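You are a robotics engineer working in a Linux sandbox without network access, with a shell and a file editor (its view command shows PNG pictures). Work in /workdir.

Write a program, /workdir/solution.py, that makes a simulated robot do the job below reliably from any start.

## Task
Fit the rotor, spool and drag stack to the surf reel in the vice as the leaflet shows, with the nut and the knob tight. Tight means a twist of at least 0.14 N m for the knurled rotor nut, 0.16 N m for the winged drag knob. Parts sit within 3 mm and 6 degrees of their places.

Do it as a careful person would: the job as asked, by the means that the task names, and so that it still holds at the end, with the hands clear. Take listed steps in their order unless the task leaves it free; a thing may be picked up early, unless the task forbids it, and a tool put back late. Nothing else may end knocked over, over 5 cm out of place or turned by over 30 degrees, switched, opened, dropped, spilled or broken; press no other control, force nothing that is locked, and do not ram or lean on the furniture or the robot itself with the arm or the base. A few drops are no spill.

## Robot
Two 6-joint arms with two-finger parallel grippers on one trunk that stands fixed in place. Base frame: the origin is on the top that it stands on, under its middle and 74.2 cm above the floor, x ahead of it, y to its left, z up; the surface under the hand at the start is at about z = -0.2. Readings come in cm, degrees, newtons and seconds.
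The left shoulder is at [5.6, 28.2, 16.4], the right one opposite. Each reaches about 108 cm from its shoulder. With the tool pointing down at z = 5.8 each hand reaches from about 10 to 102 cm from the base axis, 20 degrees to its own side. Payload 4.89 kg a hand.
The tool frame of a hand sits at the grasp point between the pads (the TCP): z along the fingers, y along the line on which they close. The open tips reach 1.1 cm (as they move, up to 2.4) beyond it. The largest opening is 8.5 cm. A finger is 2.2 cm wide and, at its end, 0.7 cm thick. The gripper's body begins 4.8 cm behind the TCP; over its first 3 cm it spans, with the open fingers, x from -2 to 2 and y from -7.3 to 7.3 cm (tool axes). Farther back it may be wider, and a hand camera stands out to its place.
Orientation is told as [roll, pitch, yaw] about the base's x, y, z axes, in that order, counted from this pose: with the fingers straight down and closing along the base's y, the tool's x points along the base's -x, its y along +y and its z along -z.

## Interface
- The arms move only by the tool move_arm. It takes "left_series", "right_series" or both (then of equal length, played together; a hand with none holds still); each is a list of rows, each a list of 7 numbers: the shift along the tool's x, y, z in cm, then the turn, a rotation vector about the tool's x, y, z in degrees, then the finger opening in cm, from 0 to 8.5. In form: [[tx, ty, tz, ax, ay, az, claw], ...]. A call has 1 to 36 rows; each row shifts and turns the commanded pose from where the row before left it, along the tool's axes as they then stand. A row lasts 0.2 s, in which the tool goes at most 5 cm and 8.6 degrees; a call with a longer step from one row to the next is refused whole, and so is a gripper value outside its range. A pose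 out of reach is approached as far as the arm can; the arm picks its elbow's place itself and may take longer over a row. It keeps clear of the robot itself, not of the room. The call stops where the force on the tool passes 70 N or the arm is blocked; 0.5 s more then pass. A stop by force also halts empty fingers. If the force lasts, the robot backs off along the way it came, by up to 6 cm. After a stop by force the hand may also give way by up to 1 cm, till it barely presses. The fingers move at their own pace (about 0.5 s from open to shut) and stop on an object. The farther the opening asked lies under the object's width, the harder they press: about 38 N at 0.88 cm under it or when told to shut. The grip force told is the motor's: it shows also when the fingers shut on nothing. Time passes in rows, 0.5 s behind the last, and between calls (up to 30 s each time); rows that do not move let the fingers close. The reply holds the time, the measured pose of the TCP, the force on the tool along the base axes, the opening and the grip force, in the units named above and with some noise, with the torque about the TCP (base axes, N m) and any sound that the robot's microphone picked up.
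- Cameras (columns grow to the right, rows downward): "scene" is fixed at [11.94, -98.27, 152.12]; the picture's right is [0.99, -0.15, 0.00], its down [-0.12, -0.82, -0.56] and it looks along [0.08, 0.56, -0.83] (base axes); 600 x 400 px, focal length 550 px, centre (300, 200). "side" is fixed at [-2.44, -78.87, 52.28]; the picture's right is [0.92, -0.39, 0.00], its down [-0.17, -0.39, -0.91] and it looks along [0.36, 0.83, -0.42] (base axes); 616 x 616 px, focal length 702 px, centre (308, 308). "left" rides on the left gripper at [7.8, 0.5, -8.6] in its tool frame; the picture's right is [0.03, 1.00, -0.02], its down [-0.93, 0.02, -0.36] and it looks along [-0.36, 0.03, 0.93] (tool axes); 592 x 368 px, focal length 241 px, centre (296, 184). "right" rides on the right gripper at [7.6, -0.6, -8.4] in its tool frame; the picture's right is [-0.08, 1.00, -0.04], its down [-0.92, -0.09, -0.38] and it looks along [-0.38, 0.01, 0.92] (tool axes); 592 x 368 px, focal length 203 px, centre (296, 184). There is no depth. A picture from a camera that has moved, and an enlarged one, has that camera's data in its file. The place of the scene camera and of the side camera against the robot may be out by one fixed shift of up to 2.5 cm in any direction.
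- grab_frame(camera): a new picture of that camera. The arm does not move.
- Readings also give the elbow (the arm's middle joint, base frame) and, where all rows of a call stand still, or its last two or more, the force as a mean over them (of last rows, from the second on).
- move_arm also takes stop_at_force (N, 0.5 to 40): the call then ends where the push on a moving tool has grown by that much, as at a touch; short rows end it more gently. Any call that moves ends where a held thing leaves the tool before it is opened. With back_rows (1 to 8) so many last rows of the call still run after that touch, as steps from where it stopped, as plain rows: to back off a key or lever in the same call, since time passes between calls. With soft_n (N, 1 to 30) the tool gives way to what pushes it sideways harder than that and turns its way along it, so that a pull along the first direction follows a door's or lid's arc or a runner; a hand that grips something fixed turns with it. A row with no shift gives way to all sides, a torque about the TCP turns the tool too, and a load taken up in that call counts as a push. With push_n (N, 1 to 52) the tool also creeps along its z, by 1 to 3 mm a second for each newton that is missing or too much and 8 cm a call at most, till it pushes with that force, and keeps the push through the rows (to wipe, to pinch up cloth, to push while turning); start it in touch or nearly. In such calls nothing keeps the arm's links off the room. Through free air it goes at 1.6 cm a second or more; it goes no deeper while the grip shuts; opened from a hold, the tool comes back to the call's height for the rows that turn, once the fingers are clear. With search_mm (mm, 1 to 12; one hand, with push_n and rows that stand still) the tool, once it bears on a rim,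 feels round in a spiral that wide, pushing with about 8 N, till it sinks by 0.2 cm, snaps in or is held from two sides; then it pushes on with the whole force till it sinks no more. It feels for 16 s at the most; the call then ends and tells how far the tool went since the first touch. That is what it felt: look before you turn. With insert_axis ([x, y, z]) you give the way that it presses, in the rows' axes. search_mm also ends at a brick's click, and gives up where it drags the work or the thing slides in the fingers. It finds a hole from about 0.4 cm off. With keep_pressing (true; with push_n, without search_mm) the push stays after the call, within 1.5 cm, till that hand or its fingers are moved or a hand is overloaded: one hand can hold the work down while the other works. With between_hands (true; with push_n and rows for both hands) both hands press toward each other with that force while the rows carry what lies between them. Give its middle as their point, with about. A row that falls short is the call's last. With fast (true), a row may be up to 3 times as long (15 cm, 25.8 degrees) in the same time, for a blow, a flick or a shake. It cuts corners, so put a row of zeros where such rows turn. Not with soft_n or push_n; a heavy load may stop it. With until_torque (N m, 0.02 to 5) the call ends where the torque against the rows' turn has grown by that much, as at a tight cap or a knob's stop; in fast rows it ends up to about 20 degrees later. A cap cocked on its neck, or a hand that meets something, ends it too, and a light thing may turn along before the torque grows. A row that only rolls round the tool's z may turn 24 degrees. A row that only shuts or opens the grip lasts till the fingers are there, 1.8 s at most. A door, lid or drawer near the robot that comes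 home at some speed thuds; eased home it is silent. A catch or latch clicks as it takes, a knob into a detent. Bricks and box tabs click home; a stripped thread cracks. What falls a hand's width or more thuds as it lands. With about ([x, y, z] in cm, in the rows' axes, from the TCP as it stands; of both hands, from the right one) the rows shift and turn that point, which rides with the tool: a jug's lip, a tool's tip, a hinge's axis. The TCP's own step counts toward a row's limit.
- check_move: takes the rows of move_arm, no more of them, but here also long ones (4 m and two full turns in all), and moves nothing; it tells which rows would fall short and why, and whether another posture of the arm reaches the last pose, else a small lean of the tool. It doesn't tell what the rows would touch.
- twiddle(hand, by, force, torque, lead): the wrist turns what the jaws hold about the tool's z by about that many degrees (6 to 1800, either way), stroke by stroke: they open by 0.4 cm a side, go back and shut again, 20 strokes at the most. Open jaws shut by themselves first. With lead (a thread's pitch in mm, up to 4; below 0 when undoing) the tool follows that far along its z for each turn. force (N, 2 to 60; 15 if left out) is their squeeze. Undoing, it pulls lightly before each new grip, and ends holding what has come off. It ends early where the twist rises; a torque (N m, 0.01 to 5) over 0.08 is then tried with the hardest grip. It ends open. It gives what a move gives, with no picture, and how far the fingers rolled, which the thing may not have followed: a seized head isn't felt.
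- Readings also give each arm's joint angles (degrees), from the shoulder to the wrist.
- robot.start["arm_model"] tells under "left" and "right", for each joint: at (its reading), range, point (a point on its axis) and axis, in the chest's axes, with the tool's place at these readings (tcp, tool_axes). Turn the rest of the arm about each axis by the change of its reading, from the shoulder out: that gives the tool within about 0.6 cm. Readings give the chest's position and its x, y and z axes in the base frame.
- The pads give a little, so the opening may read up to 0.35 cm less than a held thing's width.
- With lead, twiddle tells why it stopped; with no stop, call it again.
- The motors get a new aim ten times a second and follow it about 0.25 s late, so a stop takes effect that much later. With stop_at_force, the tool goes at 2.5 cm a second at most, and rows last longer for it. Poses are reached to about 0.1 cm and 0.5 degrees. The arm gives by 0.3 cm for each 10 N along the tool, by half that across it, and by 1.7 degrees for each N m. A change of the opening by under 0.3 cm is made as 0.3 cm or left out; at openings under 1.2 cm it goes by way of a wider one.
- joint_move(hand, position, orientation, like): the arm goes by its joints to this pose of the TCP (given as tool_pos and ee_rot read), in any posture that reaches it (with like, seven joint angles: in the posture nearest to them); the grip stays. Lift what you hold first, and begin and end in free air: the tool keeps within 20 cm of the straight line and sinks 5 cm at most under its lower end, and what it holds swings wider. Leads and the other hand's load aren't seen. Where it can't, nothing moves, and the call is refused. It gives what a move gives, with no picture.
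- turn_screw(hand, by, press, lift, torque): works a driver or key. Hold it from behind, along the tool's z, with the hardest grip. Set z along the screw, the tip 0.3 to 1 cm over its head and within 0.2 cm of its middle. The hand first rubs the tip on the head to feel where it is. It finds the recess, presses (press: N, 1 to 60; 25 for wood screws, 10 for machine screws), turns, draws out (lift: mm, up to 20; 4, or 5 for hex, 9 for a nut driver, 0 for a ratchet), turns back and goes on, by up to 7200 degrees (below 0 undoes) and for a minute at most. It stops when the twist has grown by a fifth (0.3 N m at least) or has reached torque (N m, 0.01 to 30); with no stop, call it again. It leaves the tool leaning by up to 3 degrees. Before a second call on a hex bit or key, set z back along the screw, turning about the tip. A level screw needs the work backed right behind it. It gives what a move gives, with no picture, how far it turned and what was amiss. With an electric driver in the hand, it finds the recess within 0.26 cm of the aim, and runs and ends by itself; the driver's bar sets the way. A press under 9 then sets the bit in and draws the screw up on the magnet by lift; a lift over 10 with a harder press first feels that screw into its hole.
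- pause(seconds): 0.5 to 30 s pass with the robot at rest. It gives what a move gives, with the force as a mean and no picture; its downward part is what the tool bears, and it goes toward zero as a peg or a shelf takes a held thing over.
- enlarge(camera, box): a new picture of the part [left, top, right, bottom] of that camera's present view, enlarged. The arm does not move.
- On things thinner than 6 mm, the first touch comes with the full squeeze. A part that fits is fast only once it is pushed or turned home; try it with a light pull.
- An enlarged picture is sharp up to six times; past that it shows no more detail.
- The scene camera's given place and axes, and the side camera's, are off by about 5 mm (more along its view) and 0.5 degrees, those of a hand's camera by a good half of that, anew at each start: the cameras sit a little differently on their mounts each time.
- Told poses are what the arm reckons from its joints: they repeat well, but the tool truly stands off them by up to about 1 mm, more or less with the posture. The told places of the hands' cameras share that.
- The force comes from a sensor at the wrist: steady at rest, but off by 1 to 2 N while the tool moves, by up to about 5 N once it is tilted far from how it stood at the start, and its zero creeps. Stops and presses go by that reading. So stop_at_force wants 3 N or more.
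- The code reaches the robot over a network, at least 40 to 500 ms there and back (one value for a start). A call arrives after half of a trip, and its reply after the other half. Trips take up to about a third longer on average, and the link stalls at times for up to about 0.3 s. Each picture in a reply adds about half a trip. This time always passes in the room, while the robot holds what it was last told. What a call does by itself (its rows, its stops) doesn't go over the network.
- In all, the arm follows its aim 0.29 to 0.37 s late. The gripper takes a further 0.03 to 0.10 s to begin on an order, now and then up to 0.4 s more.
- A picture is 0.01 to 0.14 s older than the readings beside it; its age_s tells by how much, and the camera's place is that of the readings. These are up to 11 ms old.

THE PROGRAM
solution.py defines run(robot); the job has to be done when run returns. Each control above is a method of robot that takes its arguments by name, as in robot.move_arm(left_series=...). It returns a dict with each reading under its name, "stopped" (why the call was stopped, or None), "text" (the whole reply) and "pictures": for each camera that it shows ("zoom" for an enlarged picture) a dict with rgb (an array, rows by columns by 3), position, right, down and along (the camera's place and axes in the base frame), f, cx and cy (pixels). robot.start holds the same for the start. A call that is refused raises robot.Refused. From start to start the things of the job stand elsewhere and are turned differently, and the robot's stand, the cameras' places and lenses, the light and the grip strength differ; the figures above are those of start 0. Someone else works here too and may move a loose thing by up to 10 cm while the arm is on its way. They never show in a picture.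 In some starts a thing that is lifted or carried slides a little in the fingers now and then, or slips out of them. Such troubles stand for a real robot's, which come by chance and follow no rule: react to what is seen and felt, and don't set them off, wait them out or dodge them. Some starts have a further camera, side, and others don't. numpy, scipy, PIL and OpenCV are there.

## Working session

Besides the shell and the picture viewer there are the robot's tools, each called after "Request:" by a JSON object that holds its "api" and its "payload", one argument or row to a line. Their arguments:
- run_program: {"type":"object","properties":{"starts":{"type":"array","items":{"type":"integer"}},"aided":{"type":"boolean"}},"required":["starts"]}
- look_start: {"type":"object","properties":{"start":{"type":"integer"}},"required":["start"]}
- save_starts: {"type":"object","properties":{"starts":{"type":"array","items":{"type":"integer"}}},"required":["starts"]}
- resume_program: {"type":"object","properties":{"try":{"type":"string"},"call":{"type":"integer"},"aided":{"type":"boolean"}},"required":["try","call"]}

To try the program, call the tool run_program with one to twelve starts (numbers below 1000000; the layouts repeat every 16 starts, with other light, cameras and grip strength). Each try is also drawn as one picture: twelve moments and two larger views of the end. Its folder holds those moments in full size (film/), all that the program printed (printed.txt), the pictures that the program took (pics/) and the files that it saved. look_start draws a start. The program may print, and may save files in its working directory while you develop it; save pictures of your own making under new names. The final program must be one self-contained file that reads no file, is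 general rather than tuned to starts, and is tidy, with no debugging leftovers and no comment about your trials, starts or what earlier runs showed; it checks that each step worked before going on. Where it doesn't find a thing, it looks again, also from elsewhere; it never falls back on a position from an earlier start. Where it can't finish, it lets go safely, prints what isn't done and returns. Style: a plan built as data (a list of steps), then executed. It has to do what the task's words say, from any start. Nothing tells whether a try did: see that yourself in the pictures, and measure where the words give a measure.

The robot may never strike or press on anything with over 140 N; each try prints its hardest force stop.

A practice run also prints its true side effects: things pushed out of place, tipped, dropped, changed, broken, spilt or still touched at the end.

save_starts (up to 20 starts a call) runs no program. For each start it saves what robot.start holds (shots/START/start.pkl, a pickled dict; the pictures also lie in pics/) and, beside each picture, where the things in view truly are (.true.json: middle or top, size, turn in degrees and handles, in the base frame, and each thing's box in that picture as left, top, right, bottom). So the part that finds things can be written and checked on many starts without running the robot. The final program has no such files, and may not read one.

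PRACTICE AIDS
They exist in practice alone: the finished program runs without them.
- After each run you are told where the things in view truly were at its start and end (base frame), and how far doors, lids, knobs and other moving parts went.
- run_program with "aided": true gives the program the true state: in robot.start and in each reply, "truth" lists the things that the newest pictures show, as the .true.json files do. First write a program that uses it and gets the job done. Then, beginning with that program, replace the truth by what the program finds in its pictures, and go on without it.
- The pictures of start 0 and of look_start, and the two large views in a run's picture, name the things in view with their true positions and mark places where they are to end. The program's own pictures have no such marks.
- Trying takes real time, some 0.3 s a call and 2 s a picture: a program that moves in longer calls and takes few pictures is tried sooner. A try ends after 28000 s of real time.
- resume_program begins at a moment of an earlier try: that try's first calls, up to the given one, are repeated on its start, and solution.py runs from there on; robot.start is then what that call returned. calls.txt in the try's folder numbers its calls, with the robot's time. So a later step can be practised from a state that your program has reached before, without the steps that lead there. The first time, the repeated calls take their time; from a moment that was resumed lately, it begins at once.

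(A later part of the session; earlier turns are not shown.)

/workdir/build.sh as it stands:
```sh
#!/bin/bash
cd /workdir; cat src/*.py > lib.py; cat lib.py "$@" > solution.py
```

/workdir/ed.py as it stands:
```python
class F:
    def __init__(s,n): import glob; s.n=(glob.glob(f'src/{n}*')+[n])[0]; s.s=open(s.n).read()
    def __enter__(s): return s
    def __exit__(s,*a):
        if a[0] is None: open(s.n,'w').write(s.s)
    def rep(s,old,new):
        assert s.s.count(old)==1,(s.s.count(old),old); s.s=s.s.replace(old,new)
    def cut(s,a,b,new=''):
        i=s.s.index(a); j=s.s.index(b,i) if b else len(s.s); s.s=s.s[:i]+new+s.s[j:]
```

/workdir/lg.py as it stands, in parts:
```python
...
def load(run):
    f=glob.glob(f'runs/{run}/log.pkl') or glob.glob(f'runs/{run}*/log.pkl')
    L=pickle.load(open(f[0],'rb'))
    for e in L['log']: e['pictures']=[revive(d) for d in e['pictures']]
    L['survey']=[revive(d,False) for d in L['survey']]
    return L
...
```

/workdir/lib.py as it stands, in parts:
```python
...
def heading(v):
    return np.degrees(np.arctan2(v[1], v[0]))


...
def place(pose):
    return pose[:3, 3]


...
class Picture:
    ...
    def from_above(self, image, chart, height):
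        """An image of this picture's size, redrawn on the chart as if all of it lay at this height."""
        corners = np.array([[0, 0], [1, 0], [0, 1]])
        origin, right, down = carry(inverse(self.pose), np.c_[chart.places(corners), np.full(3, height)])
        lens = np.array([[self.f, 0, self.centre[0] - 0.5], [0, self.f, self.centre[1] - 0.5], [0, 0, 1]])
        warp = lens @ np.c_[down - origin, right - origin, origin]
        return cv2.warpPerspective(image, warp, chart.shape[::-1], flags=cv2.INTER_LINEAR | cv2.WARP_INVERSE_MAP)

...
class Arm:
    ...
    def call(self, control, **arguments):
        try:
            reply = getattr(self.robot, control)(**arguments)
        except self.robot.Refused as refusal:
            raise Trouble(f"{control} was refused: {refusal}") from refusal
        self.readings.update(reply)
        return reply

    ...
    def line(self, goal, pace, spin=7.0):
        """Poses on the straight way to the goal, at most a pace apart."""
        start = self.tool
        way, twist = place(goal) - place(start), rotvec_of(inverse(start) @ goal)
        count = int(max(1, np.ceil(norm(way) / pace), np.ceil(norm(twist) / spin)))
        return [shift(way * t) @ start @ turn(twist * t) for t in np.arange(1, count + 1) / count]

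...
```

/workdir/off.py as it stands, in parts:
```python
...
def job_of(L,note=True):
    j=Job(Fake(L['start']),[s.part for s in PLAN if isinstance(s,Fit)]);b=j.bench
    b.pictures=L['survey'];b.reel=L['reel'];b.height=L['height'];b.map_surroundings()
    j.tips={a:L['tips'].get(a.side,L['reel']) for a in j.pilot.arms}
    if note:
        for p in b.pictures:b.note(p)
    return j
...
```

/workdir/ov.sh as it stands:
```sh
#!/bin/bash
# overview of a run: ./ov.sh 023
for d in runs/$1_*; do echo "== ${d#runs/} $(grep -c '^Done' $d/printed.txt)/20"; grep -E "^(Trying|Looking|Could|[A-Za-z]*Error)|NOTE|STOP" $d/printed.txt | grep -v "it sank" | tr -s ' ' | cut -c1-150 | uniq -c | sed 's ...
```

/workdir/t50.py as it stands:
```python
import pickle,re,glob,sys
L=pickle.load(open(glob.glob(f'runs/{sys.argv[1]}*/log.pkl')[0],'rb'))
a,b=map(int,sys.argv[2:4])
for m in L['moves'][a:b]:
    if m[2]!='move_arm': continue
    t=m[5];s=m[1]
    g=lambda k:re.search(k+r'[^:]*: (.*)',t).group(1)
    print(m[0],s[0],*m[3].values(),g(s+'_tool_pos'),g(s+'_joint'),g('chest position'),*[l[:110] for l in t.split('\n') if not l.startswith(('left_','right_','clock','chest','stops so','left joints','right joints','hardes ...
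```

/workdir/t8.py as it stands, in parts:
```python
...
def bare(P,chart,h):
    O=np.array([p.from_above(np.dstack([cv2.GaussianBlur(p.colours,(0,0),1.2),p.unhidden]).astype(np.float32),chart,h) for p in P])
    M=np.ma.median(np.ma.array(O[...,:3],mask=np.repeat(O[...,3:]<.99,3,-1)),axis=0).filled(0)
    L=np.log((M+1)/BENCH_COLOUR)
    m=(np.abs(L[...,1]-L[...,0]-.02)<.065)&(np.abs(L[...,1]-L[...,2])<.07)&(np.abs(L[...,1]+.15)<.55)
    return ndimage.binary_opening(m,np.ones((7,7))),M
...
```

```bash
cd /workdir && ./ov.sh 048; python t50.py 048_start3001 0 20; python t50.py 048_start4025 0 20; cat > t53.py <<'EOF'
# draws the map of a run
from off import *
from PIL import Image
ims=[]
for r in sys.argv[1:]:
    L=load(r);j=job_of(L,False);b=j.bench
    print(place(b.reel),heading(b.reel[:3,0]),b.walls.ravel(),[place(p.pose)[:2].round() for p in b.pictures[::2]])
    layers = np.array([p.from_above(np.dstack([p.colours, p.unhidden]), b.chart, b.height) for p in b.pictures])
    im=np.ma.median(np.ma.array(layers[..., :3], mask=np.repeat(layers[..., 3:] < 0.99, 3, axis=-1)), axis=0).filled(0).clip(0,255).astype(np.uint8)
    im=cv2.resize(im,None,fx=2,fy=2)
    cv2.drawContours(im,cv2.findContours(cv2.resize(b.bare.astype(np.uint8),None,fx=2,fy=2),cv2.RETR_LIST,cv2.CHAIN_APPROX_NONE)[0],-1,(0,255,0),1)
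    px=lambda p:tuple(((np.array(p[:2])-b.chart.low)*4)[::-1].astype(int).tolist())
    for s in b.backdrop: cv2.circle(im,px(s),0,(255,0,0),-1)
    for w in b.walls: cv2.line(im,px(w[:2]*w[2]+200*np.array([-w[1],w[0]])),px(w[:2]*w[2]-200*np.array([-w[1],w[0]])),(255,255,0),1)
    ims.append(im[::-1,::-1])
Image.fromarray(np.hstack(ims)).save('m.png')
EOF
python t53.py 048_start3001 048_start4025
```

```text
== 048_start3001 0/20
 STOP 1 stopped in row 24 (right hand): the arm was blocked; the commanded pos [ 55.86 -27.7 93.79]
 STOP 2 stopped in row 10 (left hand): the arm was blocked; the commanded pose [48.35 26.85 37.53]
Could not survey the bench: the reel is not to be seen.
 STOP 11 stopped in row 2 (right hand): the arm was blocked; the commanded pose [ 47.84 -32.39 37.27]
== 048_start4025 0/20
 STOP 1 stopped in row 24 (right hand): the arm was blocked; the commanded pos [ 55.85 -27.77 93.84]
 STOP 2 stopped in row 9 (left hand): the arm was blocked; the commanded pose [45.59 26.46 36.94]
Could not survey the bench: the reel is not to be seen.
 STOP 16 stopped in row 2 (right hand): the arm was blocked; the commanded pose [ 46.63 -31.62 37.3 ]
1 r [55.86, -27.7, 93.79] [0.4, -5.8, 0.0, 33.8, 107.8, 90.4, -0.1] [1.79, 0.06, 16.33] stopped in row 24 (right hand): the arm was blocked; the commanded pose is now the measured one
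2 l [48.35, 26.85, 37.53] [5.3, -2.8, 0.0, 78.3, 60.2, 93.8, 3.5] [1.79, 0.05, 16.33] stopped in row 10 (left hand): the arm was blocked; the commanded pose is now the measured one
3 l 15 [55.86, 29.45, 93.17] [0.1, -6.3, 0.0, 34.5, 108.3, 90.3, 0.0] [1.8, 0.05, 16.34] stopped in row 18 (left hand): the arm was blocked; the commanded pose is now the measured one
4 r 15 [47.88, -26.44, 37.31] [0.9, -3.2, 0.0, 79.8, 58.8, 86.7, 1.1] [1.8, 0.05, 16.34] stopped in row 18 (right hand): the arm was blocked; the commanded pose is now the measured one
5 r 15 [55.8, -27.82, 93.86] [-0.1, -5.9, 0.0, 33.7, 107.6, 89.9, 0.0] [1.8, 0.05, 16.34] stopped in row 18 (right hand): the arm was blocked; the commanded pose is now the measured one
6 l 15 [46.47, 32.82, 37.56] [-2.5, -8.1, 0.0, 83.4, 60.8, 95.9, -4.0] [1.8, 0.04, 16.35] stopped in row 17 (left hand): the arm was blocked; the commanded pose is now the measured one
7 l 15 [48.36, 32.78, 37.49] [-2.3, -5.5, 0.0, 80.9, 60.9, 95.9, -3.9] [1.8, 0.04, 16.35] stopped in row 2 (left hand): the arm was blocked; the commanded pose is now the measured one
8 l 15 [55.96, 29.43, 93.27] [-0.1, -5.8, 0.0, 33.4, 107.4, 90.0, 0.1] [1.79, 0.04, 16.35] stopped in row 18 (left hand): the arm was blocked; the commanded pose is now the measured one
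9 r 15 [45.79, -32.49, 37.26] [-7.2, -8.0, 0.0, 84.5, 58.4, 89.1, -6.3] [1.79, 0.04, 16.35] stopped in row 18 (right hand): the arm was blocked; the commanded pose is now the measured one
10 r 15 [47.84, -32.39, 37.27] [-6.8, -5.2, 0.0, 81.7, 58.4, 89.0, -5.8] [1.79, 0.04, 16.35] stopped in row 2 (right hand): the arm was blocked; the commanded pose is now the measured one
11 r [47.84, -32.39, 37.27] [-6.8, -5.2, 0.0, 81.7, 58.4, 89.0, -5.8] [1.79, 0.04, 16.35] stopped in row 2 (right hand): the arm was blocked; the commanded pose is now the measured one
12 r 15 [49.04, -32.52, 40.01] [-6.8, -2.9, 0.0, 75.3, 54.3, 89.0, -5.9] [1.79, 0.04, 16.35] stopped in row 3 (right hand): the arm was blocked; the commanded pose is now the measured one
13 r 15 [55.8, -27.8, 93.77] [0.0, -5.9, 0.0, 33.8, 107.6, 89.8, -0.2] [1.79, 0.04, 16.35] stopped in row 18 (right hand): the arm was blocked; the commanded pose is now the measured one
1 r [55.85, -27.77, 93.84] [-0.3, -6.1, 0.0, 34.1, 108.0, 89.6, 0.0] [1.8, 0.06, 16.37] stopped in row 24 (right hand): the arm was blocked; the commanded pose is now the measured one
2 l [45.59, 26.46, 36.94] [2.1, -3.6, 0.0, 80.0, 54.7, 87.4, 3.8] [1.8, 0.06, 16.37] stopped in row 9 (left hand): the arm was blocked; the commanded pose is now the measured one
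3 l 15 [47.54, 26.43, 36.91] [2.0, -1.0, 0.0, 77.2, 54.5, 87.5, 3.7] [1.8, 0.06, 16.37] stopped in row 2 (left hand): the arm was blocked; the commanded pose is now the measured one
4 l 15 [55.87, 29.47, 93.16] [0.4, -6.1, 0.0, 34.2, 108.1, 90.7, 0.2] [1.81, 0.06, 16.38] stopped in row 19 (left hand): the arm was blocked; the commanded pose is now the measured one
5 r 15 [44.65, -25.67, 37.3] [0.3, -4.2, 0.0, 81.2, 53.2, 84.0, 2.2] [1.81, 0.05, 16.39] stopped in row 19 (right hand): the arm was blocked; the commanded pose is now the measured one
6 r 15 [46.63, -25.68, 37.24] [0.3, -1.5, 0.0, 78.5, 53.2, 84.0, 2.2] [1.81, 0.05, 16.39] stopped in row 2 (right hand): the arm was blocked; the commanded pose is now the measured one
7 r 15 [55.83, -27.67, 93.88] [0.2, -5.9, 0.0, 33.8, 107.8, 90.1, -0.1] [1.81, 0.05, 16.39] stopped in row 19 (right hand): the arm was blocked; the commanded pose is now the measured one
8 l 15 [47.59, 40.42, 36.96] [-15.6, -4.5, 0.0, 80.3, 54.7, 94.0, -12.3] [1.81, 0.05, 16.39] stopped in row 19 (left hand): the arm was blocked; the commanded pose is now the measured one
9 l 15 [43.56, 32.45, 36.89] [-6.2, -8.6, 0.0, 84.8, 54.2, 90.3, -3.7] [1.81, 0.05, 16.39] stopped in row 4 (left hand): the arm was blocked; the commanded pose is now the measured one
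10 l 15 [45.6, 32.47, 36.95] [-5.9, -5.8, 0.0, 81.9, 54.2, 90.2, -3.4] [1.81, 0.05, 16.39] stopped in row 2 (left hand): the arm was blocked; the commanded pose is now the measured one
11 l 15 [47.57, 32.41, 36.95] [-5.6, -3.0, 0.0, 79.1, 54.1, 90.1, -3.2] [1.81, 0.05, 16.39] stopped in row 2 (left hand): the arm was blocked; the commanded pose is now the measured one
12 l 15 [55.91, 29.41, 93.06] [0.1, -6.2, 0.0, 34.5, 108.2, 90.2, 0.1] [1.8, 0.05, 16.39] stopped in row 19 (left hand): the arm was blocked; the commanded pose is now the measured one
13 r 15 [46.5, -39.62, 37.25] [-17.1, -4.1, 0.0, 81.0, 52.2, 91.5, -13.8] [1.8, 0.05, 16.39] stopped in row 20 (right hand): the arm was blocked; the commanded pose is now the measured one
14 r 15 [44.59, -31.68, 37.31] [-7.4, -5.9, 0.0, 82.7, 52.2, 87.4, -5.0] [1.8, 0.05, 16.39] stopped in row 3 (right hand): the arm was blocked; the commanded pose is now the measured one
15 r 15 [46.63, -31.62, 37.3] [-7.0, -3.1, 0.0, 79.8, 52.2, 87.2, -4.6] [1.8, 0.05, 16.39] stopped in row 2 (right hand): the arm was blocked; the commanded pose is now the measured one
16 r [46.63, -31.62, 37.3] [-7.0, -3.1, 0.0, 79.9, 52.2, 87.3, -4.6] [1.8, 0.05, 16.39] stopped in row 2 (right hand): the arm was blocked; the commanded pose is now the measured one
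17 r 15 [48.1, -31.89, 39.93] [-7.2, -0.5, 0.0, 73.2, 48.1, 87.3, -4.7] [1.8, 0.05, 16.39] stopped in row 3 (right hand): the arm was blocked; the commanded pose is now the measured one
18 r 15 [55.81, -27.73, 93.79] [0.3, -6.1, 0.0, 34.3, 108.2, 90.3, -0.1] [1.8, 0.04, 16.39] stopped in row 19 (right hand): the arm was blocked; the commanded pose is now the measured oneTraceback (most recent call last):
  File "/workdir/t53.py", line 6, in <module>
    L=load(r);j=job_of(L,False);b=j.bench
                ~~~~~~^^^^^^^^^
  File "/workdir/off.py", line 8, in job_of
    b.pictures=L['survey'];b.reel=L['reel'];b.height=L['height'];b.map_surroundings()
                                                                 ~~~~~~~~~~~~~~~~~~^^
  File "/workdir/lib.py", line 881, in map_surroundings
    patches = ndimage.label(ndimage.binary_opening(is_bare(mosaic), np.ones((6, 6))))[0]
                            ~~~~~~~~~~~~~~~~~~~~~~^^^^^^^^^^^^^^^^^^^^^^^^^^^^^^^^^^
    tmp = binary_erosion(input, structure, iterations, mask, None,
                         border_value, origin, brute_force, axes=axes)
    return _binary_erosion(input, structure, iterations, mask,
                           output, border_value, origin, 0, brute_force, axes)
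    raise RuntimeError('structure and input must have same dimensionality')
RuntimeError: structure and input must have same dimensionality
```

View /workdir/m.png

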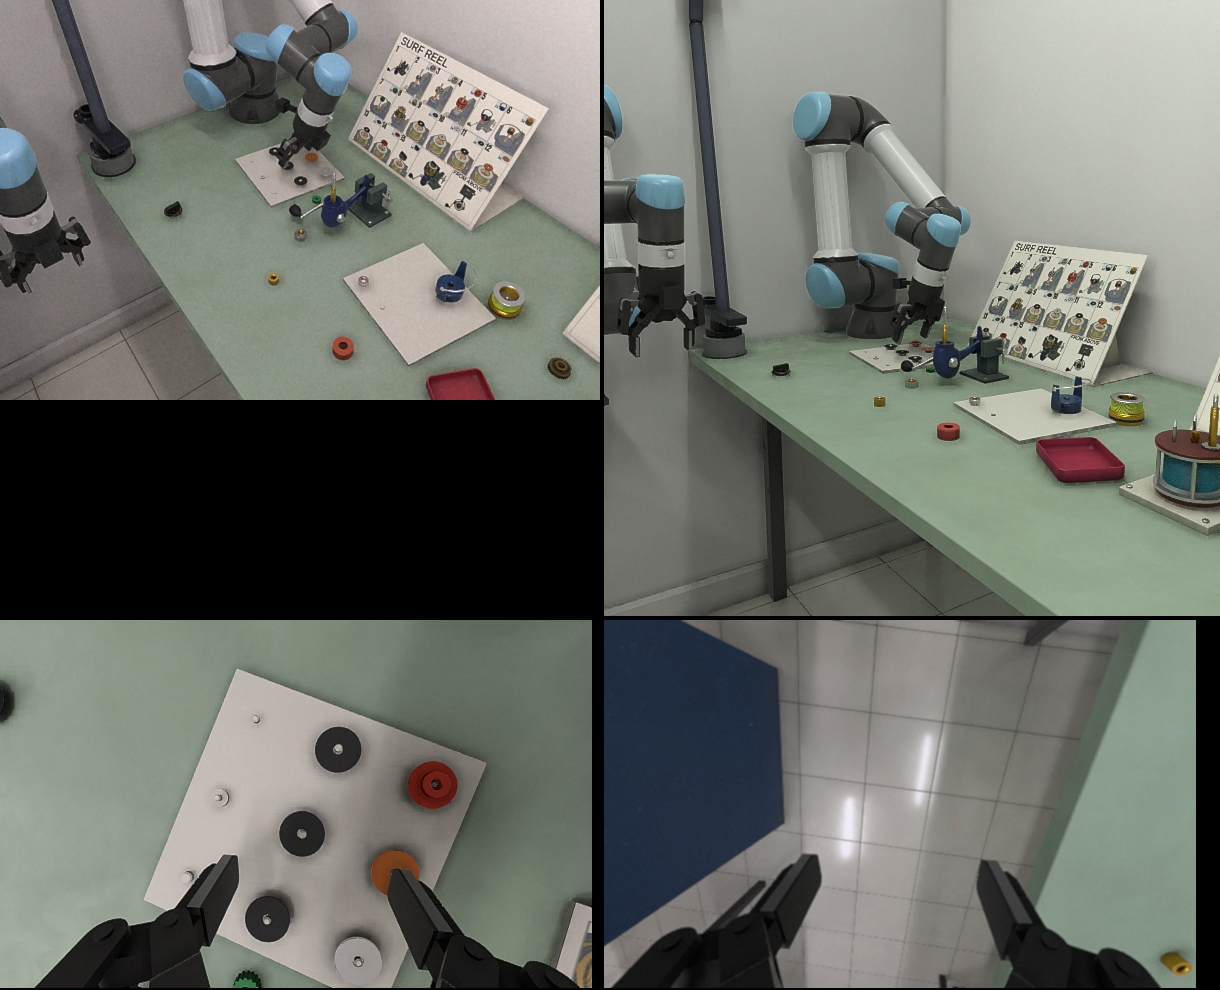

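```bash
cd /workdir && python - <<'EOF'
from ed import F
with F('e') as f:
    f.cut('''        """Moves through the poses, one a row.''','''            if stopped and "left the tool"''','''        """Moves through the poses, one a row. Returns why the move was stopped, or None.

        A block by nothing in particular, told only when all rows have been played, does not count as a stop.
        """
        for rows in itertools.batched(self.rows(poses), 36):
            stopped = self.call("move_arm", **{self.side + "_series": list(rows)}, **options)["stopped"]
''')
    f.rep('''            if stopped:
                return stopped''','''            if stopped and f"row {len(rows)} ({self.side} hand): the arm was blocked;" not in stopped:
                return stopped''')
EOF
./build.sh x_trace.py
```

```text
(no output)
```

Request:
{"api": "run_program", "payload": {
  "starts": [3001,4025],
  "aided": true
}}

```text
start 3001: the program ran to its end; ended at 390 s after 184 calls; force stops 0; side effects: none; picture: runs/049_start3001/film.png
truly, at the start (base frame, cm): pinion bearing middle [70.4, 16.3, 1.4], turned -15.0 degrees; roller clutch middle [52.0, 16.6, 0.6], turned -88.0 degrees; clutch hood middle [77.6, 2.7, 0.8], turned -153.0 degrees; surf reel rotor middle [84.0, 27.2, 3.5], turned -85.0 degrees; click wheel middle [46.1, 27.4, 0.2], turned 0.0 degrees; surf reel spool middle [92.5, 32.2, 2.0], turned -113.0 degrees; carbon drag disc middle [39.7, 28.3, 1.5], turned -4.0 degrees; steel drag disc middle [41.4, 35.1, 1.5], turned 161.0 degrees; carbon drag disc middle [33.2, 29.9, 1.5], turned -7.0 degrees; bronze drag disc middle [34.9, 36.7, 1.5], turned -179.0 degrees; carbon drag disc middle [26.8, 31.5, 1.5], turned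 -9.0 degrees; pressure plate middle [28.4, 38.3, 1.7], turned 168.0 degrees; knurled rotor nut middle [57.1, 4.2, 0.5], turned -11.0 degrees; winged drag knob middle [26.3, 0.8, 1.0], turned -87.0 degrees; white parts board middle [33.3, 30.3, 0.8], turned -14.0 degrees; leaflet middle [57.2, 56.9, 13.1], turned -8.0 degrees
truly, at the end (base frame, cm): pinion bearing middle [55.2, 22.9, 8.8], turned -21.0 degrees; roller clutch middle [55.2, 22.9, 10.0], turned -82.0 degrees; clutch hood middle [85.7, 2.9, 0.8], turned -153.0 degrees; surf reel rotor middle [84.0, 27.2, 3.5], turned -85.0 degrees; click wheel middle [46.1, 27.4, 0.2], turned 0.0 degrees; surf reel spool middle [92.5, 32.2, 2.0], turned -113.0 degrees; carbon drag disc middle [39.7, 28.3, 1.5], turned -4.0 degrees; steel drag disc middle [41.4, 35.1, 1.5], turned 161.0 degrees; carbon drag disc middle [33.2, 29.9, 1.5], turned -7.0 degrees; bronze drag disc middle [34.9, 36.7, 1.5], turned -179.0 degrees; carbon drag disc middle [26.8, 31.5, 1.5], turned -9.0 degrees; pressure plate middle [28.4, 38.3, 1.7], turned 168.0 degrees; knurled rotor nut middle [57.1, 4.2, 0.5], turned -11.0 degrees; winged drag knob middle [26.3, 0.8, 1.0], turned -87.0 degrees

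start 4025: the program ran to its end; ended at 375 s after 194 calls; force stops 0; side effects: none; picture: runs/049_start4025/film.png
truly, at the start (base frame, cm): pinion bearing middle [70.4, 16.3, 1.6], turned -15.0 degrees; roller clutch middle [52.0, 16.6, 0.8], turned -88.0 degrees; clutch hood middle [77.6, 2.7, 1.0], turned -153.0 degrees; surf reel rotor middle [84.0, 27.2, 3.8], turned -85.0 degrees; click wheel middle [46.1, 27.4, 0.4], turned 0.0 degrees; surf reel spool middle [92.5, 32.2, 2.2], turned -113.0 degrees; carbon drag disc middle [39.7, 28.3, 1.7], turned -4.0 degrees; steel drag disc middle [41.4, 35.1, 1.7], turned 161.0 degrees; carbon drag disc middle [33.2, 29.9, 1.7], turned -7.0 degrees; bronze drag disc middle [34.9, 36.7, 1.7], turned -179.0 degrees; carbon drag disc middle [26.8, 31.5, 1.7], turned -9.0 degrees; pressure plate middle [28.4, 38.3, 1.9], turned 168.0 degrees; knurled rotor nut middle [57.1, 4.2, 0.7], turned -11.0 degrees; winged drag knob middle [26.3, 0.8, 1.2], turned -87.0 degrees; white parts board middle [33.3, 30.3, 1.0], turned -14.0 degrees; leaflet middle [55.8, 56.5, 13.3], turned -8.0 degrees
truly, at the end (base frame, cm): pinion bearing middle [55.3, 22.9, 9.2], turned -22.0 degrees; roller clutch middle [55.2, 22.9, 10.4], turned -95.0 degrees; clutch hood middle [77.6, 2.7, 1.0], turned -153.0 degrees; surf reel rotor middle [84.0, 27.2, 3.8], turned -85.0 degrees; click wheel middle [46.1, 27.4, 0.4], turned 0.0 degrees; surf reel spool middle [92.5, 32.2, 2.2], turned -113.0 degrees; carbon drag disc middle [39.7, 28.3, 1.7], turned -4.0 degrees; steel drag disc middle [41.4, 35.1, 1.7], turned 161.0 degrees; carbon drag disc middle [33.2, 29.9, 1.7], turned -7.0 degrees; bronze drag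 disc middle [34.9, 36.7, 1.7], turned -179.0 degrees; carbon drag disc middle [26.8, 31.5, 1.7], turned -9.0 degrees; pressure plate middle [28.4, 38.3, 1.9], turned 168.0 degrees; knurled rotor nut middle [57.1, 4.2, 0.7], turned -11.0 degrees; winged drag knob middle [26.3, 0.8, 1.2], turned -87.0 degrees
```

```bash
cd /workdir && ./ov.sh 049 | grep -v "STOP.*arm was blocked;" | head -60; python t53.py 049_start3001 049_start4025
```

```text
== 049_start3001 5/20
Looking again: the clutch hood has been moved.
Could not fit the clutch hood: the clutch hood is nowhere to be seen.
== 049_start4025 5/20
Could not fit the clutch hood: the clutch hood is nowhere to be seen.
[55.22 23.04 16.45] 82.0 [ 0.99 -0.14 85.97  0.14  0.99 72.59 -0.99  0.14  8.62] [array([42., 26.]), array([ 42., -26.]), array([44., 40.]), array([42., 32.]), array([ 44., -40.]), array([ 42., -32.]), array([26., -8.]), array([44., 10.])]
[55.22 22.86 16.68] 83.5 [ 0.99 -0.11 75.86  0.11  0.99 71.97 -0.99  0.11  8.62] [array([40., 26.]), array([ 40., -26.]), array([42., 40.]), array([40., 32.]), array([ 42., -40.]), array([ 42., -32.]), array([26., -8.]), array([45., 10.])]
```

```bash
cd /workdir && ls && wc -l src/*
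```

```text
base.py
build.sh
cal0.py
carve.npy
dbg.py
e1.py
e2.py
e3.py
e4.py
ed.py
insp.pkl
kin0.py
lg.py
lib.py
lib_old.py
m.png
meas1.py
meas2.py
meas3.py
meas4.py
mkfinal.py
mkres.py
mont.py
mv.py
off.py
old
ortho.py
ov.sh
pics
pr.py
prof.py
reels.pkl
runs
shots
sm.py
solution.py
src
st.py
start0
sv.py
t1.py
t10.py
t11.py
t12.py
t13.py
t14.py
t15.py
t16.py
t17.py
t18.py
t19.py
t2.py
t20.py
t21.py
t22.py
t23.py
t24.py
t25.py
t26.py
t27.py
t28.py
t29.py
t3.py
t30.py
t31.py
t32.py
t33.py
t34.py
t35.py
t36.py
t37.py
t38.py
t39.py
t4.py
t40.py
t41.py
t42.py
t43.py
t44.py
t45.py
t46.py
t47.py
t48.py
t49.py
t5.py
t50.py
t51.py
t52.py
t53.py
t6.py
t7.py
t8.py
t9.py
tab.py
tab2.py
tru.py
tune.py
tune2.py
v1.py
v2.py
x10.py
x11.py
x12.py
x13.py
x14.py
x15.py
x16.py
x5.py
x6.py
x7.py
x8.py
x9.py
x_am4.py
x_common.py
x_resume.py
x_trace.py
   112 src/a_geometry.py
    77 src/b1_shapes.py
   310 src/b2_parts.py
   325 src/c_vision.py
   154 src/d_bench.py
   235 src/e_arm.py
   186 src/f_pilot.py
   675 src/g_job.py
    96 src/h_plan.py
  2170 total
```

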